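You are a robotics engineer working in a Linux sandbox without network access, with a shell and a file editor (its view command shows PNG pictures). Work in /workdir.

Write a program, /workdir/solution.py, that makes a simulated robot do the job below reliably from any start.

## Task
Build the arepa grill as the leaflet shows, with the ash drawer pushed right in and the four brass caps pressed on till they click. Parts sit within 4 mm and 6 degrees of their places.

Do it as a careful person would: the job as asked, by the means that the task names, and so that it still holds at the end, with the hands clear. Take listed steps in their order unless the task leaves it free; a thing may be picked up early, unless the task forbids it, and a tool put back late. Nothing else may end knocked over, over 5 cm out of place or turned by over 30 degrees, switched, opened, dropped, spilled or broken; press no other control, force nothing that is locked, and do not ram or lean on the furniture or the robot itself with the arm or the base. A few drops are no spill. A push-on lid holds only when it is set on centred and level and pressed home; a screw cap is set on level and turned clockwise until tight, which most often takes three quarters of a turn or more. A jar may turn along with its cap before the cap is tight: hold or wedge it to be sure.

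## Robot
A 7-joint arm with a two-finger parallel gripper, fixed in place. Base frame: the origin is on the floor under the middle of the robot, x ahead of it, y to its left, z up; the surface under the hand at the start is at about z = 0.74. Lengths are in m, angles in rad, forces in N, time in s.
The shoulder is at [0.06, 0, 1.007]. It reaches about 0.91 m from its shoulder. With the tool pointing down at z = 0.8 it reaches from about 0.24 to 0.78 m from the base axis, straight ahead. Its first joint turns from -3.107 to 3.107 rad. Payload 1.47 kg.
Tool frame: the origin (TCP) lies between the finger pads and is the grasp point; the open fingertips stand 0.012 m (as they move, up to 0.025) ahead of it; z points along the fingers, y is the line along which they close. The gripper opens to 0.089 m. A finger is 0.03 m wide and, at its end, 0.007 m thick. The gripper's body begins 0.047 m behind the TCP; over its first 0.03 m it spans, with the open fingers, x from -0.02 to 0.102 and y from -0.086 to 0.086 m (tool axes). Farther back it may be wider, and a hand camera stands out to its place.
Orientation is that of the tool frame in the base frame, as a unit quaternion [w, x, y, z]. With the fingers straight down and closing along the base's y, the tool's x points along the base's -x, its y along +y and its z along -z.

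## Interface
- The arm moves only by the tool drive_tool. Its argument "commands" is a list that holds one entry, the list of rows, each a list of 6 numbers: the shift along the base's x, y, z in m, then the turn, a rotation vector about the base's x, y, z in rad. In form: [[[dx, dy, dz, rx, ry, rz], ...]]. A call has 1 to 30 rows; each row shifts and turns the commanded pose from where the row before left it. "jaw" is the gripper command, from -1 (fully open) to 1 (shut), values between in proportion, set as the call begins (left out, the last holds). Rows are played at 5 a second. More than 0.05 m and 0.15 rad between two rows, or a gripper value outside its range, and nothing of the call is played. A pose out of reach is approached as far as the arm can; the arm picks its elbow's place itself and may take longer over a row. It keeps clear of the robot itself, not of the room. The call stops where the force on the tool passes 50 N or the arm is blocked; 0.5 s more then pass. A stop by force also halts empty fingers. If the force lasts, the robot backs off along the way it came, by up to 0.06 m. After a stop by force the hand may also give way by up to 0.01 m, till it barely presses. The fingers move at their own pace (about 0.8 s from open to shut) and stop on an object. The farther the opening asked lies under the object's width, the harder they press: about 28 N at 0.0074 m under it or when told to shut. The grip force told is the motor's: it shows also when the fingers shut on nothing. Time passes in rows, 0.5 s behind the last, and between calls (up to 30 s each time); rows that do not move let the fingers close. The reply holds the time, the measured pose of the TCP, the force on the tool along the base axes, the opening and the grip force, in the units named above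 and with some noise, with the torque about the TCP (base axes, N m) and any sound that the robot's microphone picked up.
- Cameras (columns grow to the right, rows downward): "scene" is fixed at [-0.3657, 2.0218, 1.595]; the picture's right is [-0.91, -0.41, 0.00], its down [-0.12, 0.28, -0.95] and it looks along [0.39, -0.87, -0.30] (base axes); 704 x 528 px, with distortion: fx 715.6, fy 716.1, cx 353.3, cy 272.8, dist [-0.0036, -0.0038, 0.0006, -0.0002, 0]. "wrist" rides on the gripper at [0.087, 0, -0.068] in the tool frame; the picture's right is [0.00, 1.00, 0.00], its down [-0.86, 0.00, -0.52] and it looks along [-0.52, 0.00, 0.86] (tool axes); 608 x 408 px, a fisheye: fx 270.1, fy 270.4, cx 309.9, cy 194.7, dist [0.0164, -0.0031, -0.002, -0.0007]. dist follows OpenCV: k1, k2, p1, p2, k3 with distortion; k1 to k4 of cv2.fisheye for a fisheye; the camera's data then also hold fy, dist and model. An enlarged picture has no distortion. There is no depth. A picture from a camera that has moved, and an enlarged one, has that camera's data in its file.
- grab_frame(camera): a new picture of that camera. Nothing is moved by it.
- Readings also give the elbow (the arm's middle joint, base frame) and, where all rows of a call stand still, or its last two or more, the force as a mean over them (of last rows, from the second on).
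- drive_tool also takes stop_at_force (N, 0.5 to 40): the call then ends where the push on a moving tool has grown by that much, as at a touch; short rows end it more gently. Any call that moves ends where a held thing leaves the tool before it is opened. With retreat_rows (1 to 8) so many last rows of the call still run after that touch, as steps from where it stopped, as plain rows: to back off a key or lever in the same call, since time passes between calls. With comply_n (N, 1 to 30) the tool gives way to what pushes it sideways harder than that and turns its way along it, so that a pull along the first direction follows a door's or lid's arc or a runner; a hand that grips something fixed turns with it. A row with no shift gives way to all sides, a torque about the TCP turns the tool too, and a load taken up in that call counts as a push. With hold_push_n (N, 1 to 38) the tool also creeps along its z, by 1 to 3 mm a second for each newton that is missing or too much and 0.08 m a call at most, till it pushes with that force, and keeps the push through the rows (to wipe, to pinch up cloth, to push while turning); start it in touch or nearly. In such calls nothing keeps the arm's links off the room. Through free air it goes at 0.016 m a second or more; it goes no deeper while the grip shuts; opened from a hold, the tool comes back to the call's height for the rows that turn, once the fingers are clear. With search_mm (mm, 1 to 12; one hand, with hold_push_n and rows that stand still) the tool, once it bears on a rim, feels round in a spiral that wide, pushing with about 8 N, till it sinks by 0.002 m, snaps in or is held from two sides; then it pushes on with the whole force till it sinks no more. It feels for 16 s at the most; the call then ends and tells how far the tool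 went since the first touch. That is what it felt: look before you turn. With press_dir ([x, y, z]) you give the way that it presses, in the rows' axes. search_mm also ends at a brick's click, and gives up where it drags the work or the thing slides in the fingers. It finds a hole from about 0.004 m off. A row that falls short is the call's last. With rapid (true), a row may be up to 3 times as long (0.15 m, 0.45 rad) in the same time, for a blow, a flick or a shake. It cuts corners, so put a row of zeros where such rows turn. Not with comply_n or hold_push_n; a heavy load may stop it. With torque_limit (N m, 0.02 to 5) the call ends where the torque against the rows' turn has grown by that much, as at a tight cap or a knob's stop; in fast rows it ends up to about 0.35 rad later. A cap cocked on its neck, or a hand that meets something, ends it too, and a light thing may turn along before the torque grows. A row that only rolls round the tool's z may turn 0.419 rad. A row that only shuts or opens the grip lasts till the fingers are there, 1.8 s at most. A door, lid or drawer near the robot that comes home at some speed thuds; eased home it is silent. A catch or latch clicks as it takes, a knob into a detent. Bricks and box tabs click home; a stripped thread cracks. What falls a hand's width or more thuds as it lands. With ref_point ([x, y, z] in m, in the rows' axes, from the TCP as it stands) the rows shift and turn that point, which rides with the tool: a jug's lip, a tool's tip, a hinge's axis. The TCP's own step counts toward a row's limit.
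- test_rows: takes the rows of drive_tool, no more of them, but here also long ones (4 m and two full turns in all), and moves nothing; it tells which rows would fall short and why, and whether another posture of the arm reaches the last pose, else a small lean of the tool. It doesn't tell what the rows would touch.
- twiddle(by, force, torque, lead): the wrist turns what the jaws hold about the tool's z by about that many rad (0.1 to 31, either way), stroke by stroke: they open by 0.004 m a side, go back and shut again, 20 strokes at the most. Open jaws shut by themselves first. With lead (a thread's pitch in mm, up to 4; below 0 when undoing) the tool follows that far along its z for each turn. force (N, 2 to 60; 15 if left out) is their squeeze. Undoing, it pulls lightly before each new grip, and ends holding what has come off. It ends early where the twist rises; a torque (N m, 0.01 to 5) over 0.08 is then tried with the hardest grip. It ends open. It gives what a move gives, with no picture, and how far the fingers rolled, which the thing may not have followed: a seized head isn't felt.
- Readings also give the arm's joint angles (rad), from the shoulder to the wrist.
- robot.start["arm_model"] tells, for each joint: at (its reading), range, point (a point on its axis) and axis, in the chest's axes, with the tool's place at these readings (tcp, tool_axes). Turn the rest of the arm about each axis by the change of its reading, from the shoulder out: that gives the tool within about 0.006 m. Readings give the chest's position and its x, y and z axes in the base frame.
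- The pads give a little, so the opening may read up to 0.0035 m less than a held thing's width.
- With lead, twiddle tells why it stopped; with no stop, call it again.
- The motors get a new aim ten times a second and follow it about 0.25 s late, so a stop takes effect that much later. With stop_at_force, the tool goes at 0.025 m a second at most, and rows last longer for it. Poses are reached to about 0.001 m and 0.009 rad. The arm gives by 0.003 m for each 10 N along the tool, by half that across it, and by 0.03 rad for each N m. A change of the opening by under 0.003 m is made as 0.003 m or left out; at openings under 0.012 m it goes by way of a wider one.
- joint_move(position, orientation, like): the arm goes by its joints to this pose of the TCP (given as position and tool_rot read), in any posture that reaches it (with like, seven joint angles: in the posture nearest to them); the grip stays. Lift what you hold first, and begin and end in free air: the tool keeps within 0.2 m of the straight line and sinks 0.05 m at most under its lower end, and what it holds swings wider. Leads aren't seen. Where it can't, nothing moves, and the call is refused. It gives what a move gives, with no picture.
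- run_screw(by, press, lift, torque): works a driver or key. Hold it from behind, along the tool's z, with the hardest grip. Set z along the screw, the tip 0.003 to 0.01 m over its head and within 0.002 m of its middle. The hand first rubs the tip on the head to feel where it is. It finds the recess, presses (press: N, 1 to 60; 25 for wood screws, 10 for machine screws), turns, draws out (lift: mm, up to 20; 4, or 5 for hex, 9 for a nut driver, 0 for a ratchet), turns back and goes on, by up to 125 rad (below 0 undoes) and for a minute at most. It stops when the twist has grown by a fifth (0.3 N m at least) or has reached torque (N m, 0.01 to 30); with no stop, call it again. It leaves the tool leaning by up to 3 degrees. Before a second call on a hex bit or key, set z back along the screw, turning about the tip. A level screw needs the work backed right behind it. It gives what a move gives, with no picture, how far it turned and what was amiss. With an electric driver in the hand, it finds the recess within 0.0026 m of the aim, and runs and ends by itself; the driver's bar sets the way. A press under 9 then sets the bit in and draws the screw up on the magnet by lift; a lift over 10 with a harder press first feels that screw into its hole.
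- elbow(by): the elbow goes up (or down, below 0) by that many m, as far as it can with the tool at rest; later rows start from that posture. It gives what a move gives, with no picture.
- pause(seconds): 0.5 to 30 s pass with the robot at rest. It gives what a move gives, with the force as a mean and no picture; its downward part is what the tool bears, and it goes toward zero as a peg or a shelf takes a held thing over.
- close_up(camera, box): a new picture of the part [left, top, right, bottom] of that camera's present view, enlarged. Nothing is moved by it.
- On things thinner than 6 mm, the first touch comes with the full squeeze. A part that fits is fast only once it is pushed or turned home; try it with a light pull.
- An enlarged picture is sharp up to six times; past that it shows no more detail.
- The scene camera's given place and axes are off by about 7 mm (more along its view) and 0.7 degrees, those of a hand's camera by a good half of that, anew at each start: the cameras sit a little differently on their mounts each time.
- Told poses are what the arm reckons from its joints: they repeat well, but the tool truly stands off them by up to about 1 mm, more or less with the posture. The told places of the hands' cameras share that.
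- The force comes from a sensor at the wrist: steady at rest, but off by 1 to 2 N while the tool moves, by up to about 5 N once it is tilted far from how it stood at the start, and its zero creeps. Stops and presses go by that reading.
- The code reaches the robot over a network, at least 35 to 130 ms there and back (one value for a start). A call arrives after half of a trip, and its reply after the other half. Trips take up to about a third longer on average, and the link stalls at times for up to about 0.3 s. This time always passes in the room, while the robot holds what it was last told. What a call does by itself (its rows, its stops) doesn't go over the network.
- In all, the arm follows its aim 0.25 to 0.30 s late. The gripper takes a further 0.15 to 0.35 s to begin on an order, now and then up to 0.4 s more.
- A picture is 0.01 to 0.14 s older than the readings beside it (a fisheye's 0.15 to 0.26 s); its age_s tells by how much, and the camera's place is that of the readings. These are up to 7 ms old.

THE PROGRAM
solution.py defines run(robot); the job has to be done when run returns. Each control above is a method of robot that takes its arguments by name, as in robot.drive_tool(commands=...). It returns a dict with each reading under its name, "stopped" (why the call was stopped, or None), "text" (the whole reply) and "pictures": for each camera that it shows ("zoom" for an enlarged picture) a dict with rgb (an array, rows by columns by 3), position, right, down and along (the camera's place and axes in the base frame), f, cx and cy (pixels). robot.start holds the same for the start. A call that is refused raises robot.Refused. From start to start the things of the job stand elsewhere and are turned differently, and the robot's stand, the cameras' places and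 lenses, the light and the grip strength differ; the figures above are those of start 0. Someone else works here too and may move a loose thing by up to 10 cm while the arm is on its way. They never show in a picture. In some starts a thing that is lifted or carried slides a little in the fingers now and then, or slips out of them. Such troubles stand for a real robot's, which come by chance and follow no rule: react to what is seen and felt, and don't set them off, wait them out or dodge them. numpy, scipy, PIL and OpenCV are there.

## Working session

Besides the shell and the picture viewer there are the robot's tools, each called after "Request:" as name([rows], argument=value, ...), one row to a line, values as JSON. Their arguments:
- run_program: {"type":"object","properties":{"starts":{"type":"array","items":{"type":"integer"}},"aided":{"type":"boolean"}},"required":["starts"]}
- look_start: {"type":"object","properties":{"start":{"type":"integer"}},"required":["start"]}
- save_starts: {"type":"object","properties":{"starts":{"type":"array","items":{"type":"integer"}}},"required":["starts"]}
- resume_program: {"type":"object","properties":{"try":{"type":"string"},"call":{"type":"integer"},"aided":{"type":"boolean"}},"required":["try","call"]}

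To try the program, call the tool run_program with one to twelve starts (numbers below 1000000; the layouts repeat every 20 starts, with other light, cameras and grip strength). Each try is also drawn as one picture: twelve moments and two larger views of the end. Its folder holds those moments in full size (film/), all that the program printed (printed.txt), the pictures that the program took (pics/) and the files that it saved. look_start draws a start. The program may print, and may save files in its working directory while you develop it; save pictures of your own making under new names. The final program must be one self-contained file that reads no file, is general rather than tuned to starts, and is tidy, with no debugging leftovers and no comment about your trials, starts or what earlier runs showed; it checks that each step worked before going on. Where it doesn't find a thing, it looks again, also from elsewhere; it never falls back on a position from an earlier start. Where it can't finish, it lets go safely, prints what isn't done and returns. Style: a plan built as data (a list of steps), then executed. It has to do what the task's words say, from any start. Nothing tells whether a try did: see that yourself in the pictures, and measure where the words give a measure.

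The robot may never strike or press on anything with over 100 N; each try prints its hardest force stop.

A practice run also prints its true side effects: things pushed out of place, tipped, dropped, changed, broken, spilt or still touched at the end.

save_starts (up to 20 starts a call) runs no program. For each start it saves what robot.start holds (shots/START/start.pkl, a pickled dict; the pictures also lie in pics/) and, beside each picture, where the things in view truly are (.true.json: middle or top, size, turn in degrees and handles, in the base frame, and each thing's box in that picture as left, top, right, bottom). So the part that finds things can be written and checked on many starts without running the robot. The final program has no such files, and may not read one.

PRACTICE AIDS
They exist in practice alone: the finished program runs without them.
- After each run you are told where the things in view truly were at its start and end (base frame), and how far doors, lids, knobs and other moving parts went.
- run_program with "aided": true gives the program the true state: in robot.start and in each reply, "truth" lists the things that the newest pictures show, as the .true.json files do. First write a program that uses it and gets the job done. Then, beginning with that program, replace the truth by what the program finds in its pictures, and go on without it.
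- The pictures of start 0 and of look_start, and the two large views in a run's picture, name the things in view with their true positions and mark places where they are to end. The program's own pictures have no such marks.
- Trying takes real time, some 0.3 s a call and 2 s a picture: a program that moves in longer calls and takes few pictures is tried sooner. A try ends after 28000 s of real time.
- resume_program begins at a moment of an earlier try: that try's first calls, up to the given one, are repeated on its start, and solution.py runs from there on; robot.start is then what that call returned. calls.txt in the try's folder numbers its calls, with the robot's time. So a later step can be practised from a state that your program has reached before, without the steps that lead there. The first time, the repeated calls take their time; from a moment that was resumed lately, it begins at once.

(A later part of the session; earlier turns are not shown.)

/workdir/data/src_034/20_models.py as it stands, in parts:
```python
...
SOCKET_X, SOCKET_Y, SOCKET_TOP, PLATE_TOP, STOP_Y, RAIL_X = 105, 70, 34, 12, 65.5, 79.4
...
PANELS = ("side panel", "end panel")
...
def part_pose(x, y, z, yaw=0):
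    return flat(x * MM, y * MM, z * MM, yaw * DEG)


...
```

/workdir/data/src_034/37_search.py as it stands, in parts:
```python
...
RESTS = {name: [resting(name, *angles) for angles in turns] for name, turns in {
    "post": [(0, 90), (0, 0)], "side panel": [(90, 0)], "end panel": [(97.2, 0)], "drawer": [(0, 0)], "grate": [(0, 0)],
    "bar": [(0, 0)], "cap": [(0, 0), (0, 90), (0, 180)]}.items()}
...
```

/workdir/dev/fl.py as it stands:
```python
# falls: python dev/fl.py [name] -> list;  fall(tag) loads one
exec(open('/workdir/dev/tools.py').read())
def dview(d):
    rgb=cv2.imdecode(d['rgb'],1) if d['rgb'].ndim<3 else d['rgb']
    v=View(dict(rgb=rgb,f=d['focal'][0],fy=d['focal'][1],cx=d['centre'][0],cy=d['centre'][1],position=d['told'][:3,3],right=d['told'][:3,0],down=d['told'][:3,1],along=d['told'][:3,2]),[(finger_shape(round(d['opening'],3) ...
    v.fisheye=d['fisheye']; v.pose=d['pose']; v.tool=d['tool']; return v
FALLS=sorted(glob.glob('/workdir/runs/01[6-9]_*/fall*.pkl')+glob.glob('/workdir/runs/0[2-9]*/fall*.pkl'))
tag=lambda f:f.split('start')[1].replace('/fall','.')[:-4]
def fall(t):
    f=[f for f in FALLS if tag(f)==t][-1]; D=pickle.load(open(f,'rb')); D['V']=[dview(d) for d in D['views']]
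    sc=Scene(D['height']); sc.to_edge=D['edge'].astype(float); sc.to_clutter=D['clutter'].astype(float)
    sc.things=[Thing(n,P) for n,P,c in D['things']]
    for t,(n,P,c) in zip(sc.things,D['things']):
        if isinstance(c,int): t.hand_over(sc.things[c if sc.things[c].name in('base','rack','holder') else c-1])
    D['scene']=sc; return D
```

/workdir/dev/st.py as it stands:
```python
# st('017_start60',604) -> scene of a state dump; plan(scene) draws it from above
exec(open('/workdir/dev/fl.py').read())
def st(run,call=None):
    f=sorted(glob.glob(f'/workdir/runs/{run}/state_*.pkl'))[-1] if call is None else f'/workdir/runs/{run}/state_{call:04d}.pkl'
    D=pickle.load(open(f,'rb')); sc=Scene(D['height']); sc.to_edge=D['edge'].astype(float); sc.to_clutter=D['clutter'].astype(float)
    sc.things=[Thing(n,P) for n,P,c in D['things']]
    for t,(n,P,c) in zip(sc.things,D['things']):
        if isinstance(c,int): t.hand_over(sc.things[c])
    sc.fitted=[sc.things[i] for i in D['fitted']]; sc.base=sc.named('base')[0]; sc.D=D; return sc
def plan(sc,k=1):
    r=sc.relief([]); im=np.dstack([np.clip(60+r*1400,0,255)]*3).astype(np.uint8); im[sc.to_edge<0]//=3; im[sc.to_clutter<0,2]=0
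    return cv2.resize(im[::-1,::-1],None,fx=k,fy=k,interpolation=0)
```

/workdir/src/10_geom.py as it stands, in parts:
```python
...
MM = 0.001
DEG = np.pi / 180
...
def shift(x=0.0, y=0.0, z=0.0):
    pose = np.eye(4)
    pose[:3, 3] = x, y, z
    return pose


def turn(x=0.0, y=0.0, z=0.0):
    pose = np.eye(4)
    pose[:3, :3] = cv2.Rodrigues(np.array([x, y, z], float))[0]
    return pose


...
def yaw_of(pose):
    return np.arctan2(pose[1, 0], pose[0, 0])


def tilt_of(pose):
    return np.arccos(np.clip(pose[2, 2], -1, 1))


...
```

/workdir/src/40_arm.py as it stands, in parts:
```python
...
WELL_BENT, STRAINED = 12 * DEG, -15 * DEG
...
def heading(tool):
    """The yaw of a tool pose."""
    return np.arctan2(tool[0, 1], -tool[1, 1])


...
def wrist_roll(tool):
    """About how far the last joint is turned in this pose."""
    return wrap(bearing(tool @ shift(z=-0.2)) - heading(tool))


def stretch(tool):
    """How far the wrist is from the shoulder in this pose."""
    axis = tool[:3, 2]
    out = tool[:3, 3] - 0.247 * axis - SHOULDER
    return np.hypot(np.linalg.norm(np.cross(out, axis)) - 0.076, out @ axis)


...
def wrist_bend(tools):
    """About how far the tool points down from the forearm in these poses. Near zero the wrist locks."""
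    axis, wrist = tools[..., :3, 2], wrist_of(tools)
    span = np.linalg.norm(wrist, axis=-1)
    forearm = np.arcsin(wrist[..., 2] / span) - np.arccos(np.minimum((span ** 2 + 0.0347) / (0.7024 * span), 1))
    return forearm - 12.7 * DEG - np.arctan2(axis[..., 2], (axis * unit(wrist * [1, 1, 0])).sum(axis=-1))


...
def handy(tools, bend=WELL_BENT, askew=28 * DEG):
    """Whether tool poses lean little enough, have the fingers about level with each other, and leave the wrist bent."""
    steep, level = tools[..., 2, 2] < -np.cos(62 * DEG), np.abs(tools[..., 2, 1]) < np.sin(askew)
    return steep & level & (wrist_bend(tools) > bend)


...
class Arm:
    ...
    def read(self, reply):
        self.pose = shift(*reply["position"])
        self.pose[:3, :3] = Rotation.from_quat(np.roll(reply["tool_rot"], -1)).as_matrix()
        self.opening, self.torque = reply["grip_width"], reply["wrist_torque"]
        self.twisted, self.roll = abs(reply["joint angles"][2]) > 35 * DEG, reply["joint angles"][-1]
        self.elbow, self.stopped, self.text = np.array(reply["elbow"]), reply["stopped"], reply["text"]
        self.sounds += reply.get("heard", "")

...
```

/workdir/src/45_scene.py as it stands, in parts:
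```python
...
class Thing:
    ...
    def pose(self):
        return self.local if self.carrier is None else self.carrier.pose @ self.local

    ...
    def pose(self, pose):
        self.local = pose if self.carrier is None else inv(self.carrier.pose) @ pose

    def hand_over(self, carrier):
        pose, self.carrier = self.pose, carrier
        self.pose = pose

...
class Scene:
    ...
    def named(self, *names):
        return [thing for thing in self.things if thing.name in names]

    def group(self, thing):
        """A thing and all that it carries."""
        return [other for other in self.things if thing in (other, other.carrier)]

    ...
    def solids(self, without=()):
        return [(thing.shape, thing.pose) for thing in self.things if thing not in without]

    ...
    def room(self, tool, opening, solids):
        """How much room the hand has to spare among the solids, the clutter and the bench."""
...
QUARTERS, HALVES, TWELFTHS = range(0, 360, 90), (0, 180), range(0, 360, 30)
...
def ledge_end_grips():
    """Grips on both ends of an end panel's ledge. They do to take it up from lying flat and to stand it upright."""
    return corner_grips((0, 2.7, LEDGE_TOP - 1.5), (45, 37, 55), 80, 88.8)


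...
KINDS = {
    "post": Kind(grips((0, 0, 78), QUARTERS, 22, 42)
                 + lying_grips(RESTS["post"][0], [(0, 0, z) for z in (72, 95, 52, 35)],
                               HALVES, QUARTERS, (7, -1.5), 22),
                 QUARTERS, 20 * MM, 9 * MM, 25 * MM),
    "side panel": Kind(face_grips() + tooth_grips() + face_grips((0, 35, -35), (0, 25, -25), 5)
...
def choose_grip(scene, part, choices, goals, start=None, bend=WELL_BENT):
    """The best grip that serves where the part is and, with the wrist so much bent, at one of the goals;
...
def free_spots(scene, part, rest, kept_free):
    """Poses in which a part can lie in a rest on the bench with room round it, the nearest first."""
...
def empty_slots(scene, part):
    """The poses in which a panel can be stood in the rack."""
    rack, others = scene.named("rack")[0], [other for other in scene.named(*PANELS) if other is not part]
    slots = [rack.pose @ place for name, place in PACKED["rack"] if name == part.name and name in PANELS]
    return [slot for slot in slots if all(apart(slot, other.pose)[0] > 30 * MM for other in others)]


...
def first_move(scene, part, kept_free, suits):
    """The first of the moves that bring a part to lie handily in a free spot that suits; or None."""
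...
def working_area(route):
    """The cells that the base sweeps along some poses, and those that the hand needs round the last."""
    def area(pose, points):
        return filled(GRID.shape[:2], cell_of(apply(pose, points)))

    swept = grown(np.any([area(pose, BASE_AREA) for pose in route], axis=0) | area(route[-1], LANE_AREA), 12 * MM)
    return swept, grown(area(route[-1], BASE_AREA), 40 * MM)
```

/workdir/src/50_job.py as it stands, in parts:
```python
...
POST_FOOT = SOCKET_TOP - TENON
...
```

```bash
cd /workdir && cat > /tmp/t.py <<'E'
exec(open('/workdir/dev/st.py').read())
import time,re
if len(sys.argv)>1: varied=lambda s:s
rng=np.random.default_rng(3)
seats={'post':(-SOCKET_X,SOCKET_Y,POST_FOOT),'side panel':(0,SOCKET_Y,SOCKET_TOP),'end panel':(-SOCKET_X,0,SOCKET_TOP,90)}
for run in ('034_start252','034_start258','034_start269'):
  txt=open(f'/workdir/runs/{run}/printed.txt').read()
  for name in seats:
    c=int(re.search(rf'== {name} 1 of \d c(\d+)',txt).group(1))
    for k in range(2):
        sc=st(run,c); part=sc.named(name)[0]; part.hand_over(None); kept=working_area([sc.base.pose])[1]
        S=free_spots(sc,part,RESTS[name][0],kept); part.pose=S[rng.integers(len(S))]
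        goals=[sc.base.pose@part_pose(*seats[name])@turn(z=a*DEG) for a in KINDS[name].turns]
        suits=lambda s:choose_grip(sc,part,KINDS[name].grips,goals,s,STRAINED if name in PANELS else WELL_BENT)
        t=time.time(); n=0
        while n<4 and not suits(part.pose):
            m=first_move(sc,part,kept,suits)
            if not m: n=f'none{n}'; break
            part.pose=m.spot; n+=1
        print(name[0],n,f'{time.time()-t:.0f}s',end='; ',flush=True)
print()
E
export OMP_NUM_THREADS=1; timeout 570 python /tmp/t.py > /tmp/a.txt 2>&1 & timeout 570 python /tmp/t.py old > /tmp/b.txt 2>&1; wait; cat /tmp/a.txt /tmp/b.txt
```

```text
p 1 21s; p 0 0s; s 0 0s; s 0 0s; e 4 181s; e 4 184s; p 1 16s; p 1 17s; s 0 0s; s 0 0s; e 2 12s; e 2 10s; p 1 26s; p 1 26s; s none0 5s; s none0 6s; e 2 12s; e none0 4s; 
p 1 21s; p 0 0s; s 0 0s; s 0 0s; e 4 182s; e 4 185s; p 1 17s; p 1 16s; s 0 0s; s 0 0s; e 2 12s; e 2 10s; p 1 26s; p 1 27s; s none0 6s; s none0 6s; e 2 12s; e none0 4s; 
```

```bash
cd /workdir && cat > /tmp/t.py <<'E'
exec(open('/workdir/dev/st.py').read())
import time,re
run='034_start252'; name='end panel'
txt=open(f'/workdir/runs/{run}/printed.txt').read(); c=int(re.search(rf'== {name} 1 of \d c(\d+)',txt).group(1))
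sc=st(run,c); part=sc.named(name)[0]; part.hand_over(None); kept=working_area([sc.base.pose])[1]
S=free_spots(sc,part,RESTS[name][0],kept); part.pose=S[50]
print([(s[:2,3].round(2).tolist(),round(yaw_of(s)/DEG)) for s in S[::30]])
others=sc.solids(without=[part])
for x in (-SOCKET_X,SOCKET_X):
  goals=[sc.base.pose@part_pose(x,0,SOCKET_TOP,90)@turn(z=a*DEG) for a in HALVES]
  for g in ledge_end_grips():
    for G in goals[:1]:
        t=G@g.pose; print(x,round(180-tilt_of(t)/DEG),round(heading(t)/DEG),'handy',bool(handy(t,STRAINED,62*DEG)),'bend',round(wrist_bend(t)/DEG),'roll',round(wrist_roll(t)/DEG),'str',round(stretch(t),2),round(stretch(shift(z=.115)@t),2),'room',round(1000*min(sc.room(t@shift(z=-b*MM),g.opening,others) for b in (0,28,58))))
sl=empty_slots(sc,part); print(len(sl))
for G in sl:
  for g in ledge_end_grips():
        t=G@g.pose; print('slot',round(180-tilt_of(t)/DEG),round(heading(t)/DEG),'handy',bool(handy(t,STRAINED,62*DEG)),'bend',round(wrist_bend(t)/DEG),'roll',round(wrist_roll(t)/DEG),'str',round(stretch(t),2),round(stretch(shift(z=.115)@t),2),'room',round(1000*min(sc.room(t@shift(z=-b*MM),g.opening,others) for b in (0,28,58))))
cv2.imwrite('/workdir/pics/m.png',plan(sc,1))
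E
python /tmp/t.py
```

```text
[([0.36, 0.45], 90), ([0.37, 0.49], 60), ([0.39, 0.46], 0), ([0.45, 0.43], -120), ([0.48, 0.45], -90), ([0.49, 0.49], -30), ([0.41, 0.45], 60), ([0.32, -0.15], 90), ([0.43, 0.47], -60), ([0.43, 0.41], 120), ([0.5, 0.45], 90), ([0.55, 0.36], 180), ([0.39, 0.44], 0), ([0.49, 0.45], 120)]
-105 45 101 handy True bend 45 roll -81 str 0.43 0.44 room -6
-105 45 -79 handy True bend 45 roll 99 str 0.43 0.44 room -5
-105 45 -79 handy True bend 68 roll 63 str 0.49 0.51 room -6
-105 45 101 handy True bend 68 roll -117 str 0.49 0.51 room -6
-105 37 101 handy True bend 42 roll -83 str 0.42 0.44 room -6
-105 37 -79 handy True bend 42 roll 97 str 0.42 0.44 room 5
-105 37 -79 handy True bend 61 roll 65 str 0.48 0.5 room -6
-105 37 101 handy True bend 61 roll -115 str 0.48 0.5 room -6
-105 55 101 handy True bend 52 roll -78 str 0.44 0.44 room -9
-105 55 -79 handy True bend 52 roll 102 str 0.44 0.44 room -6
-105 55 -79 handy True bend 78 roll 61 str 0.51 0.52 room -7
-105 55 101 handy True bend 78 roll -119 str 0.51 0.52 room -6
105 45 101 handy True bend 17 roll -105 str 0.42 0.43 room -6
105 45 -79 handy True bend 17 roll 75 str 0.42 0.43 room -6
105 45 -79 handy True bend 101 roll 47 str 0.63 0.64 room 7
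105 45 101 handy True bend 101 roll -133 str 0.63 0.64 room 7
105 37 101 handy True bend 22 roll -107 str 0.43 0.44 room -6
105 37 -79 handy True bend 22 roll 73 str 0.43 0.44 room -6
105 37 -79 handy True bend 89 roll 48 str 0.61 0.62 room 5
105 37 101 handy True bend 89 roll -132 str 0.61 0.62 room 5
105 55 101 handy True bend 12 roll -102 str 0.42 0.42 room -7
105 55 -79 handy True bend 12 roll 78 str 0.42 0.42 room -6
105 55 -79 handy True bend 121 roll 45 str 0.65 0.66 room -1
105 55 101 handy True bend 121 roll -135 str 0.65 0.66 room 7
1
slot 45 180 handy False bend -35 roll -139 str 0.26 0.25 room -1
slot 45 0 handy False bend -35 roll 41 str 0.26 0.25 room 6
slot 45 0 handy True bend 100 roll 20 str 0.6 0.61 room -10
slot 45 180 handy True bend 100 roll -160 str 0.6 0.61 room -6
slot 37 180 handy False bend -21 roll -142 str 0.27 0.27 room 7
slot 37 0 handy False bend -21 roll 38 str 0.27 0.27 room 8
slot 37 0 handy True bend 88 roll 21 str 0.57 0.58 room -6
slot 37 180 handy True bend 88 roll -159 str 0.57 0.58 room -6
slot 55 180 handy False bend -53 roll -137 str 0.26 0.23 room -23
slot 55 0 handy False bend -53 roll 43 str 0.26 0.23 room 4
slot 55 0 handy True bend 118 roll 20 str 0.64 0.64 room -23
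slot 55 180 handy True bend 118 roll -160 str 0.64 0.64 room -6
```

View /workdir/pics/m.png

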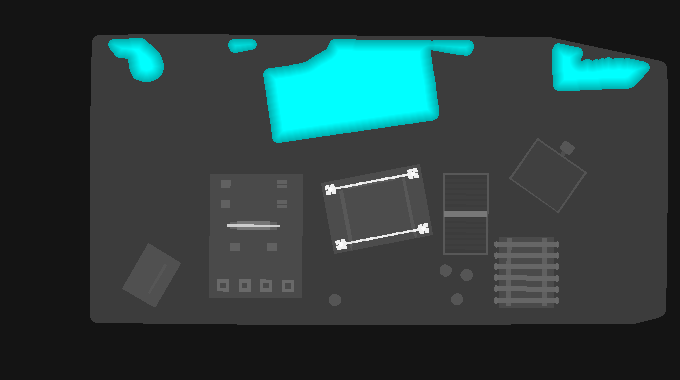

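```bash
cd /workdir && ls && cat mk.sh && wc -l src/*.py
```

```text
__pycache__
data
dev
mk.sh
mont.py
pics
runs
shots
show.py
solution.py
src
start0
#!/bin/sh
# ./mk.sh -> dev build with logging; ./mk.sh final -> clean build
cd /workdir; if [ "$1" = final ]; then cat src/*.py > solution.py; else cat src/*.py dev/spy.py $1 > solution.py; fi; python -m py_compile solution.py
   179 src/10_geom.py
   145 src/20_models.py
   221 src/30_vision.py
   152 src/35_bench.py
   249 src/37_search.py
   205 src/40_arm.py
   543 src/45_scene.py
   772 src/50_job.py
  2466 total
```

```bash
cd /workdir && cat src/50_job.py
```

```text
# -------------------------------------------------------------------------------------- the job

BENCH_HEIGHT = 0.74
CRUISE = 0.165
DRAWER_PUSH = grips((0, -93.3, 5), [-90], 0, 0, (-18,))[0].pose


def spreads(*rows):
    """Expected shifts (millimetres) and turns (degrees) of a thing: the usual ones, then wider ones."""
    return np.array(rows) * np.repeat([MM, DEG], 3)


FROM_ABOVE = spreads([7, 7, 0, 0, 0, 3.5], [16, 16, 0, 0, 0, 8])
UNDERFOOT = spreads([2.5, 2.5, 0, 0, 0, 1.2], [8, 8, 0, 0, 0, 4])
FROM_BEFORE = spreads([2.5, 0, 0, 0, 0, 1.2], [8, 8, 0, 0, 0, 4])
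LYING = spreads([4, 4, 1, 0, 0, 2], [12, 12, 1, 0, 0, 6])
STANDING = spreads([3, 3, 0.7, 1.2, 0.7, 1.5], [5, 5, 3, 3, 2, 3])
CRADLED = spreads([0.8, 1.5, 0.3, 0, 0, 0.3], [2, 3, 1, 0.5, 0, 1])
IN_HAND = spreads([1.2, 0.7, 1.5, 0.7, 0.6, 0.7], [1.2, 0.7, 9, 0.7, 0.6, 0.7],
                  [4, 0.7, 4, 1, 3, 1], [9, 0.7, 9, 1, 9, 1])
SLID, HINGED = spreads([1.5, 0.7, 4, 0.7, 3, 0.7], [1.5, 2, 2, 4, 1.5, 1])
AT_REST = {"post": STANDING, "side panel": STANDING, "end panel": STANDING, "bar": CRADLED,
           "drawer": LYING, "grate": LYING, "cap": LYING * [1, 1, 1, 0, 0, 0]}
SEARCH_PLACES = np.array(list(itertools.product((0.42, 0.68), (-0.5, -0.25, 0, 0.25, 0.5))))


def berth(part):
    """How far above other things a part is carried: a tall one may hang lower than is thought."""
    return (45 if part.name in TALL_PARTS else 20) * MM


def lies_in(pose, seat):
    distance, angle = apart(pose, seat)
    return distance < 4 * MM and angle < 5 * DEG


def between_rails(pose):
    """Whether the drawer, so posed in the base, can be pushed the rest of its way."""
    aside, out, above = np.abs(pose - DRAWER_SEAT)[:3, 3]
    return aside < 8 * MM and out < DRAWER_RUN - 10 * MM and above < 12 * MM and apart(pose, DRAWER_SEAT)[1] < 10 * DEG


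class Builder:
    """Carries out the steps of the plan."""

    def __init__(self, robot):
        self.arm, self.scene = Arm(robot), Scene(BENCH_HEIGHT)
        self.base, self.fitted, self.scan_lines = None, [], itertools.cycle([(0.52, 5), (0.48, 6)])
        # What can go wrong in a step. The last three come of a picture that shows nothing to go by.
        self.mishaps = (Trouble, robot.Refused, ValueError, IndexError, cv2.error)
        # The part that is being dealt with, its grip, where it was and what carried it, and its seat in the base.
        self.part = self.held_by = self.taken_from = self.taken_off = self.seat = None
        self.astray = False

    # ------------------------------------------------------------------------------ getting about

    def raised(self, tool, clearance=CRUISE):
        """The pose, lifted till the hand is so far above the bench."""
        lowest = arm_points(tool, self.arm.opening)[0][:, 2].min()
        return pulled_in(shift(z=max(self.scene.height + clearance - lowest, 0)) @ tool)

    def detour(self, goal):
        """Poses by which a small held part goes round other things, among which it would be hard to get at
        if it fell."""
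        held, direct = self.held, self.arm.poses_through([goal], 0.5)
        if not held or held.shape.radius > 70 * MM:
            return []
        grasp = held.local @ shift(*held.shape.middle)
        corners = over_bare_bench(self.scene, held.middle(), (goal @ grasp)[:3, 3], without=[held])
        run, low = np.cumsum(np.linalg.norm(np.diff(corners, axis=0), axis=1)), min(self.arm.aim[2, 3], goal[2, 3])
        tools = [direct[round(part / run[-1] * (len(direct) - 1))] for part in run[:-1]]
        return [shift(*corner - (tool @ grasp)[:2, 3], low - tool[2, 3]) @ tool
                for corner, tool in zip(corners[1:], tools)]

    def crossing(self, goal):
        """Poses that lead from above the tool to above a goal. The empty hand goes over the whole kit; a
        part is carried no higher than the things on its way demand."""
        arm, scene, held = self.arm, self.scene, self.held
        poses = arm.poses_through([*self.detour(goal), goal], 0.6 if held else 0.9)
        poses = np.array([pulled_in(pose) for pose in poses])
        relief = cv2.dilate(scene.relief(without=[held]), disc(20 * MM))
        floor = relief + berth(held) if held else np.maximum(relief + 20 * MM, CRUISE)
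        load = apply(held.local, held.shape.skin(8 * MM)) if held else np.zeros((0, 3))
        ways = [np.vstack([arm_points(pose, arm.opening)[0], apply(pose, load)]) for pose in poses]
        lacking = np.array([(scene.height + values_at(floor, way) - way[:, 2]).max() for way in ways])
        lacking[[0, -1]] = np.maximum(lacking[[0, -1]], 0)
        least = poses[:, 2, 3] + lacking
        arch = np.minimum(np.maximum.accumulate(least), np.maximum.accumulate(least[::-1])[::-1])
        count = np.arange(len(arch))
        poses[:, 2, 3] = (arch - 25 * MM * np.maximum(np.abs(count - count[:, None]) - 1, 0)).max(axis=1)
        return [pulled_in(pose) for pose in poses]

    def travel(self, goal, opening=None):
        """Rises, crosses the bench, and comes down to a pose."""
        arm = self.arm
        if arm.cramped or arm.twisted and not self.held:
            self.unfold()
        if self.held:
            opening = None
            arm.lift_elbow()
        if opening is not None and abs(opening - arm.opening) > 2 * MM:
            arm.move(self.raised(arm.aim))
        arm.move(*self.crossing(goal), goal, pace=0.9 if self.held else 1.0, opening=opening)

    def unfold(self):
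        """Rises well clear of the bench, bit by bit if a joint is at its end, and gives the arm its plainest
        posture."""
        arm = self.arm
        for _ in range(30):
            with suppress(OutOfReach):
                arm.move(self.raised(arm.aim), self.raised(arm.aim, 0.34 if self.held else 0.28))
                out = bearing(arm.pose)
                return arm.unfold(hand(apply(flat(*SHOULDER[:2], self.scene.height, out), [0.44, 0, 0.35]), out))
            arm.lift_elbow()
        raise Trouble("the arm cannot rise")

    def vantage(self, pose, height):
        """A pose from which the camera looks down on a place; the more steeply, the farther out it is."""
        out = bearing(pose)
        lean = np.interp(np.linalg.norm(pose[:2, 3] - SHOULDER[:2]), [0.33, 0.5], [0, CAMERA_SLANT])
        spot = apply(flat(*pose[:2, 3], self.scene.height, out), [-0.02 - 0.09 * lean, 0, height])
        return self.raised(hand(spot, out, lean))

    def three_sides(self, place):
        """Poses from which the camera looks down on a place from three sides."""
        out = np.linalg.norm(place[:2] - SHOULDER[:2])
        middle = flat(*SHOULDER[:2], 0, bearing(shift(*place))) @ shift(x=np.clip(out, 0.47, 0.7))
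        offsets = (0, 0.11), (-0.1 if out > 0.6 else 0.1, 0), (0, -0.11)
        return [self.vantage(middle @ shift(*offset), 0.24) for offset in offsets]

    def standpoint(self, part, tool):
        """Where to look at a part from, with the fingers drawn back to this pose: a panel is hard to judge edge-on."""
        sides = [shift(z=12 * MM) @ tool @ shift(y=y) for y in (-40 * MM, 40 * MM) if part.name in PANELS]
        sides = [side for side in sides if self.scene.room(side, self.held_by.opening, self.scene.solids()) > 0]
        return min(filter(within_reach, sides), key=lambda side: abs(stretch(side) - 0.4), default=tool)

    # ------------------------------------------------------------------------------------ looking

    def sight(self, thing, view, choices, pivot=None):
        """Fits a thing, with all that it carries, to a view; tells how surely it is there, if at all."""
        shape, others = self.scene.group_shape(thing), self.scene.solids(without=self.scene.group(thing))
        best, gain = Fit(thing.pose, 0.0, 0), 0.14 if thing is self.held else 0.07
        for spread in choices:
            if best.support < PLAINLY_SEEN:
                found = fit(shape, thing.pose, [view], spread, others, pivot)
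                best = found if found.support > best.support + gain else best
        if best.support > thing.least_support:
            thing.pose = best.pose
            return best.support
        return 0.0

    def close_up(self, thing, margin=8):
        return self.arm.look_at(np.vstack([other.corners() for other in self.scene.group(thing)]), margin)

    def sight_part(self, part):
        """Whether a part is seen from here, about where it should be."""
        if part.carrier is None:
            return self.sight(part, self.close_up(part), LYING, level_axes(part.shape, part.pose))
        return self.sight(part, self.close_up(part), AT_REST[part.name])

    def glance(self, thing, turns=(0,)):
        """Whether a thing lies on the bench about where it was, after one of the turns, as seen from here."""
        view, last, found = self.close_up(thing, 14), thing.pose, []
        for angle in turns:
            thing.pose = last @ turn(z=angle * DEG)
            found.append((self.sight(thing, view, FROM_ABOVE, level_axes(thing.shape, thing.pose)), thing.pose))
        support, thing.pose = max(found, key=lambda pair: pair[0])
        return support > 0

    def inspect(self, thing, turns=(0,)):
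        """The same, as seen from right above it."""
        self.travel(self.vantage(thing.pose, 0.26 if thing is self.base and self.fitted else 0.22), FULL_OPENING)
        return self.glance(thing, turns)

    def tour(self, stations, look):
        """The views that look gives at each of the stations, from the nearer end on."""
        views, nearer_last = [], apart(self.arm.pose, stations[-1])[0] < apart(self.arm.pose, stations[0])[0]
        for station in stations[::-1] if nearer_last else stations:
            self.travel(station, FULL_OPENING)
            views.append(look())
        return views

    def scan(self):
        """Views of the whole bench from above, from other places than the last time."""
        x, count = next(self.scan_lines)
        stations = [hand((x, y, self.scene.height + 0.37), 0, CAMERA_SLANT) for y in np.linspace(0.44, -0.44, count)]
        return self.tour(stations, self.arm.look)

    def locate(self, thing, turns=(0,)):
        """Finds a thing on the bench: where it was, else round about, else anywhere."""
        last, others = thing.pose, self.scene.solids(without=self.scene.group(thing))
        if self.inspect(thing, turns):
            return
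        if thing.name in RESTS:
            return self.hunt(thing)
        for look_round in (lambda: [self.arm.look()], self.scan):
            found = Bench(look_round(), self.scene.height).find(thing.name, self.scene.group_shape(thing), others)
            for thing.pose in sorted(found[:4], key=lambda pose: apart(pose, last)[0] > 0.15)[:3]:
                if self.inspect(thing, LOOKALIKES.get(thing.name, [0])):
                    return
        thing.pose = last
        raise Trouble(f"the {thing.name} was not found")

    def finds_round(self, finder, place, guesses):
        """What may be a lost part round a place, each seen closely, the likeliest first."""
        for finds in finder.likeliest(self.tour(self.three_sides(place), self.arm.look), place, guesses):
            middle = apply(finds[0].pose, finder.shape.middle)
            around = middle + (finder.shape.radius + 20 * MM) * box(1, 1, 0)
            yield finder.surest(finds, self.tour(self.three_sides(middle), lambda: self.arm.look_at(around)))

    def hunt(self, part, guesses=()):
        """Finds a part that has fallen or been moved, however it lies: round where it was, else farther off.
        A doubtful find ends the search only as long as no grip on the part has failed."""
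        finder, last = Finder(self.scene, part), part.middle()[:2]
        farther = [place for place in SEARCH_PLACES if values_at(self.scene.to_edge, place) > -50 * MM]
        best, least, plain = None, 0.52, False
        for place in last, *sorted(farther, key=lambda place: np.linalg.norm(place - last)):
            for find in self.finds_round(finder, place, [part.pose, *guesses]):
                score = find.support + find.merit - (0 if place is last else 0.15)
                if find.support > 0.35 and score > least:
                    best, least, plain = find, score, find.support + find.merit > 0.8
                if plain:
                    break
            if plain or best and place is last and not part.failed_grips.total():
                break
        if not best:
            raise Trouble(f"the {part.name} was not found")
        sunk = max(self.scene.height - apply(best.pose, part.shape.corners)[:, 2].min(), 0)
        part.carrier, part.local, part.least_support = None, shift(z=sunk) @ best.pose, min(SEEN, best.support - 0.15)

    def look_round_base(self):
        """Makes sure of where the base is, and of the loose parts near it."""
        self.locate(self.base)
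        near = [part for part in self.scene.named("grate", "cap", "drawer")
                if part.carrier is None and apart(part.pose, self.base.pose)[0] < 0.3]
        for part in [part for part in near if not self.glance(part)]:
            self.locate(part)

    def calibrate(self):
        """Learns how the camera sits on the hand, and, by touch, how high the bench is."""
        arm, base, views = self.arm, self.base, []
        out = bearing(base.pose)
        for yaw, lean in ((-90 * DEG, 0), (0, 0), (90 * DEG, 0), (0, CAMERA_SLANT)):
            spot = apply(flat(*base.pose[:3, 3], out + yaw), [-0.02 - 0.04 * lean, 0, 0.22 - 0.05 * lean])
            self.travel(pulled_in(hand(spot, out + yaw, lean)), FULL_OPENING)
            views.append(self.close_up(base, 14))
        _, base.pose, support = fit_mount(views, base.shape, base.pose)
        if support < SEEN:
            raise Trouble("the base is not where it was")
        touch = hand(apply(base.pose, [0, 0, PLATE_TOP * MM + fingertip(0)]), out)
        self.travel(shift(z=15 * MM) @ touch, 0.0)
        untouched = arm.feel(shift(z=-7 * MM) @ touch, 4, stride=1.5 * MM)
        error = arm.pose[2, 3] - touch[2, 3]
        arm.move(shift(z=40 * MM) @ touch)
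        if untouched or abs(error) > 6 * MM:
            raise Trouble("the base was not felt where it was seen")
        self.scene.height += error
        arm.mount_error, base.pose, _ = fit_mount(views, base.shape, shift(z=error) @ base.pose)

    def survey(self):
        """Finds all the parts, and what else is on the bench."""
        scene = self.scene = Scene(self.scene.height)

        def add(name):
            for pose in bench.find(name, loaded_shape(name, PACKED.get(name, ())), scene.solids()):
                thing = Thing(name, pose)
                scene.things += [thing, *(Thing(part, pose @ place, thing) for part, place in PACKED.get(name, ()))]
                return thing
            raise Trouble(f"the {name} was not found")

        views = self.scan()
        bench = Bench(views, scene.height)
        self.base = add("base")
        self.calibrate()
        for view in views:
< truncated lines 277-474 >
...part.failed_grips[id(grip)] > patience:
                self.astray = True
                self.put_down(self.resting_place(part))
            elif self.by_faces:
                self.square_up()
        if self.astray:
            self.hunt(part, [self.taken_from] + ([] if self.seat is None else [self.base.pose @ self.seat]))
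            self.astray = False

    # ----------------------------------------------------------------------------------- the base

    def clear_way(self, route):
        """Moves loose parts out of the way of the base, of the drawer, and of the hand."""
        swept, beside = working_area(route)
        for part in self.scene.named("grate", "cap"):
            needed = swept | beside if part.name == "cap" else swept
            if part.carrier is None and (self.scene.cover([part]) & needed).any():
                move = first_move(self.scene, part, swept | beside, lambda spot: True)
                if not move:
                    self.shove(part)
                    raise Trouble(f"the {part.name} could not be lifted out of the way")
                self.shift_part(part, move)

    def drag(self, sense, leg):
        """Draws the base along a leg of its route, as far as one grip allows."""
        arm, base, scene = self.arm, self.base, self.scene
        others, way = scene.solids(without=scene.group(base)), unit(leg[-1][:3, 3] - leg[0][:3, 3])

        def merit(grip):
            tools = [pose @ grip.pose for pose in leg]
            free = list(itertools.takewhile(lambda tool: usable(scene, grip.opening, tool, others, 0), tools))
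            lever = 0 if sense else np.cross(way, tools[0][:3, 3] - leg[0][:3, 3])[2]
            roll = max(abs(wrist_roll(tool)) for tool in tools)
            return len(free) - 20 * abs(lever) - 0.1 * roll - 10 * base.failed_grips[id(grip)], grip, free

        options = [merit(grip) for grip in rib_grips(sense)
                   if usable(scene, grip.opening, base.pose @ grip.entry, scene.solids(), 0)]
        _, grip, tools = max(options, key=lambda option: option[0], default=(0, None, []))
        if len(tools) < 3:
            raise Trouble("the base cannot be gripped")
        self.travel(base.pose @ grip.entry @ BACK_OFF, grip.opening)
        if not self.sight(base, self.close_up(base), UNDERFOOT):
            return
        self.reach_in(base.pose @ grip.entry)
        if not sense:
            self.pinch(grip)
            tools.append(shift(*7 * MM * unit(tools[-1][:3, 3] - tools[-3][:3, 3])) @ tools[-1])
        try:
            pressed = [shift(z=-2 * MM * abs(sense)) @ tool for tool in tools]
            arm.feel(pressed[0], 35)
            for first in range(1, len(pressed), 5):
                some = pressed[first:first + 5]
                rows = [step_between(*pair) / 2 for pair in zip([arm.aim, *some], some) for _ in range(2)]
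                if not arm.drive(rows, stop_at_force=35) or sense and abs(arm.torque[2]) < 0.15:
                    break
            else:
                arm.drive([STILL] * 3)
        finally:
            moved = arm.pose @ inv(grip.pose)
            base.pose = flat(*moved[:2, 3], scene.height, yaw_of(moved))
            if sense:
                arm.feel(arm.aim @ inv(grip.pose) @ grip.entry, 15)
            self.open_and_leave(grip)
        distance, angle = apart(base.pose, leg[0])
        if distance < 6 * MM and angle < 2 * DEG:
            base.failed_grips[id(grip)] += 1
            raise Trouble("the base did not follow")

    def place_base(self):
        """Brings the base to where the arm can work all round it, and clears the drawer's lane."""
        for number in range(1, 13):
            self.look_round_base()
            legs = base_route(self.scene, reluctance=0.5 * number)
            self.clear_way([self.base.pose, *(pose for _, leg in legs for pose in leg)])
            if not legs:
                return
            self.drag(*legs[0])
        raise Trouble("the base could not be brought into place")

    def clear_lane(self):
        self.look_round_base()
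        self.clear_way([self.base.pose])

    # ---------------------------------------------------------------------------- fitting a part

    def at(self, seat, out=0.0, height=0.0):
        """The tool's pose that holds the part so far out of, and above, its seat."""
        return self.holding(self.base.pose @ shift(y=-out, z=height) @ seat)

    def short_of(self, seat):
        """How far the part still is from its seat, along the base's axes."""
        return (inv(self.base.pose) @ self.part.pose)[:3, 3] - seat[:3, 3]

    def line_up(self, seat, out, height):
        """Carries the held part to a pose off its seat, and sights it and the grill there."""
        part, base = self.held, self.base
        self.travel(pulled_in(self.at(seat, out, height)))
        around = np.vstack([apply(base.pose @ seat, part.shape.corners), part.corners()])
        view = self.arm.look_at(np.vstack([around + side for side in box(25, 25, 0) * MM]))
        self.check_hold(view)
        if not self.sight(base, view, FROM_BEFORE if out else UNDERFOOT, pivot=shift(*seat[:3, 3])):
            self.locate(base)
            raise Trouble("the base is not where it was")

    def lower_in(self, seat):
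        """Lowers the held part into its seat, and lets go once it is felt to be there."""
        arm, part, mouth = self.arm, self.held, KINDS[self.held.name].mouth
        self.line_up(seat, 0, mouth + berth(part))
        slid, swing = apart(part.local, inv(self.held_by.pose))
        if self.by_faces and (slid > 6 * MM or swing > 2.5 * DEG):
            raise Trouble(f"the {part.name} has slid in the fingers")
        arm.settle(pulled_in(self.at(seat, height=mouth + berth(part) - 10 * MM)))
        easing = ((10 * MM, 4 * MM), (-10 * MM, 2 * MM)) if part.name in PANELS else ()
        if all(arm.feel(self.at(seat, height=mouth + above), 4, stride) for above, stride in easing):
            arm.feel(self.at(seat, height=-6 * MM), 10, stride=4 * MM)
        self.check_grip()
        short = self.short_of(seat)[2]
        if short > KINDS[part.name].play:
            arm.feel(shift(z=max(mouth - short, 0) + 15 * MM) @ arm.aim, 30)
            raise Trouble(f"the {part.name} did not go down")
        self.let_go(self.base)
        if not self.seen_seated():
            self.look_again("is not seen in its place")
        part.local = seat

    def slide_in(self, seat):
        """Sets the drawer down before the grill, and runs it in between the rails."""
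        arm = self.arm
        self.line_up(seat, DRAWER_RUN + 10 * MM, 100 * MM)
        arm.lift_elbow()
        arm.move(self.at(seat, DRAWER_RUN + 10 * MM, 30 * MM), pace=0.7)
        arm.settle(self.at(seat, DRAWER_RUN, 15 * MM))
        arm.feel(self.at(seat, DRAWER_RUN, 1 * MM), 4)
        arm.feel(self.at(seat, 6 * MM, 1 * MM), 10)
        self.check_grip()
        if -self.short_of(seat)[1] > KINDS["drawer"].play:
            arm.feel(self.at(seat, DRAWER_RUN + 10 * MM, 2 * MM), 30)
            raise Trouble("the drawer did not go in")
        self.let_go(self.base)

    def push(self, contact, way, run, force, done):
        """Pushes with shut fingers, from so far before the pose where they should meet resistance, deeper and
        deeper till done holds for how far before it they are; tells whether it came to that."""
        arm, start = self.arm, shift(*-run * way) @ contact
        if apart(arm.aim, start @ BACK_OFF)[0] > 60 * MM:
            self.travel(start @ BACK_OFF, 0.0)
        arm.move(start @ BACK_OFF, opening=0.0, pace=0.5)
        arm.move(start, pace=0.4)
        for depth in 10 * MM, 20 * MM, 32 * MM:
            arm.feel(shift(*depth * way) @ contact, force, stride=2 * MM)
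            home = done((contact[:3, 3] - arm.pose[:3, 3]) @ way)
            if home:
                break
        arm.move(start, start @ BACK_OFF, pace=0.4)
        return home

    def push_drawer(self):
        """Pushes the drawer right in; if it seems to stop short, once more after a look at the base from above."""
        for _ in range(2):
            contact, run = self.base.pose @ self.seat @ DRAWER_PUSH, 25 * MM - self.short_of(self.seat)[1]
            if self.push(contact, self.base.pose[:3, 1], run, 10, lambda short: short < 4 * MM) and self.seen_seated():
                return
            self.locate(self.base)
        self.look_again("did not go right in")

    def press_cap(self):
        contact = hand(apply(self.base.pose @ self.seat, [0, 0, CAP_TOP * MM + fingertip(0)]), heading(self.arm.aim))
        if not self.push(contact, np.array([0, 0, -1.0]), 12 * MM, 40, lambda short: "snap" in self.arm.sounds):
            self.look_again("did not click")

    def look_again(self, fault):
        """Reports a fault of the part that is being fitted, and sees to it that the part is looked for."""
        self.astray = True
        self.locate(self.base)
        raise Trouble(f"the {self.part.name} {fault}")

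    def spares(self, name):
        """The parts of that name that are still to be fitted: one that is being dealt with, then the nearest."""
        return sorted((part for part in self.scene.named(name) if part not in self.fitted),
                      key=lambda part: (part is not self.part, np.linalg.norm(part.pose[:2, 3] - SHOULDER[:2])))

    def fetch(self, name, goals):
        """Takes a spare part with a grip that also serves at one of the goals; lays it more handily first,
        if need be."""
        scene, choices, kept_free = self.scene, KINDS[name].grips, working_area([self.base.pose])[1]
        bend = STRAINED if name in (*PANELS, "drawer") else WELL_BENT
        for _ in range(5):
            for part in self.spares(name):
                choice = choose_grip(scene, part, choices, goals, bend=bend)
                if choice:
                    self.seat = inv(self.base.pose) @ choice[1]
                    self.take(part, choice[0])
                    if apart(part.local, inv(choice[0].pose))[1] > 3 * DEG:
                        choice = choose_grip(scene, part, self.present_grip(), goals, bend=bend)
                        self.seat = choice and inv(self.base.pose) @ choice[1]
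                        if not choice:
                            raise Trouble(f"the {name} hangs askew")
                    return
                move = first_move(scene, part, kept_free,
                                  lambda spot: choose_grip(scene, part, choices, goals, spot, bend))
                if move:
                    self.shift_part(part, move)
                    break
            else:
                loose = [part for part in self.spares(name) if part.carrier is None]
                if not loose:
                    break
                self.shove(loose[0])
        raise Trouble(f"there is no grip for the {name}")

    def seen_seated(self):
        """Whether the part is seen to sit in its seat."""
        part = self.part
        part.carrier, part.local = self.base, self.seat
        if self.arm.opening < self.held_by.width:
            self.arm.grip(self.held_by.opening)
        self.arm.settle(self.standpoint(part, self.arm.aim))
        return self.sight_part(part) and lies_in(part.local, self.seat)

    def mount(self, name, seat, way, finish):
        """Brings a part to its seat in the given way, unless it has been found there after trouble, and finishes it."""
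        seats, found_in = [seat @ turn(z=angle * DEG) for angle in KINDS[name].turns], []
        if not self.held and self.part in self.spares(name):
            pose = inv(self.base.pose) @ self.part.pose
            found_in = [seat for seat in seats if lies_in(pose, seat) or name == "drawer" and between_rails(pose)]
        if found_in:
            self.seat = found_in[0]
        else:
            if not self.held:
                self.fetch(name, [self.base.pose @ seat for seat in seats])
            way(self, self.seat)
        if finish:
            finish(self)
        self.part.carrier, self.part.local = self.base, self.seat
        self.fitted.append(self.part)

    def withdraw(self):
        """Takes the hand clear of the grill, and looks it over from above."""
        self.locate(self.base)

    def give_up(self):
        """Puts back what is held, and takes the hand out of the way."""
        with suppress(*self.mishaps):
            if self.held and not self.lost_hold:
                self.put_down(self.taken_from, self.taken_off)
        with suppress(*self.mishaps):
            self.arm.grip(min(self.arm.opening + 20 * MM, FULL_OPENING))
            self.arm.move(self.raised(self.arm.aim, 0.25), pace=0.5)

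    def attempt(self, step):
        """Carries out a step, and tries again after trouble till the same one keeps coming up; tells
        whether it was done."""
        troubles, self.scene.caution = Counter(), 1.0
        while max(troubles.values(), default=0) < 5 and troubles.total() < 15:
            try:
                self.recover()
                step.action(self, *step.arguments)
                return True
            except self.mishaps as trouble:
                print(f"{step.title}: {trouble}")
                troubles[str(trouble)] += 1
        return False


Step = namedtuple("Step", "title action arguments", defaults=[()])
POST_FOOT = SOCKET_TOP - TENON
CORNERS = [(x, y) for y in (SOCKET_Y, -SOCKET_Y) for x in (-SOCKET_X, SOCKET_X)]


def mounting(name, places, way, finish=None):
    """The steps that fit a part in each of the places."""
    return [Step(f"{name} {number} of {len(places)}", Builder.mount, (name, part_pose(*place), way, finish))
            for number, place in enumerate(places, 1)]


PLAN = [
    Step("unfolding the arm", Builder.unfold),
    Step("finding the parts", Builder.survey),
    Step("base", Builder.place_base),
    *mounting("post", [(x, y, POST_FOOT) for x, y in CORNERS], Builder.lower_in),
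    *mounting("side panel", [(0, y, SOCKET_TOP) for y in (SOCKET_Y, -SOCKET_Y)], Builder.lower_in),
    *mounting("end panel", [(x, 0, SOCKET_TOP, 90) for x in (-SOCKET_X, SOCKET_X)], Builder.lower_in),
    Step("clearing the drawer's lane", Builder.clear_lane),
    *mounting("drawer", [(0, STOP_Y - 2.5 - DRAWER_BACK, PLATE_TOP)], Builder.slide_in, Builder.push_drawer),
    *mounting("grate", [(0, 0, SOCKET_TOP + LEDGE_TOP)], Builder.lower_in),
    *mounting("bar", [(x, 0, SOCKET_TOP + NOTCH_FLOOR + 5) for x in NOTCHES], Builder.lower_in),
    *mounting("cap", [(x, y, POST_FOOT + POST_TOP) for x, y in CORNERS], Builder.lower_in, Builder.press_cap),
    Step("withdrawing", Builder.withdraw),
]


def run(robot):
    """Goes through the plan; where a step cannot be done, lets go and tells what is left."""
    builder = Builder(robot)
    for number, step in enumerate(PLAN):
        if not builder.attempt(step):
            builder.give_up()
            print("Not done:", ", ".join(step.title for step in PLAN[number:]))
            return
```

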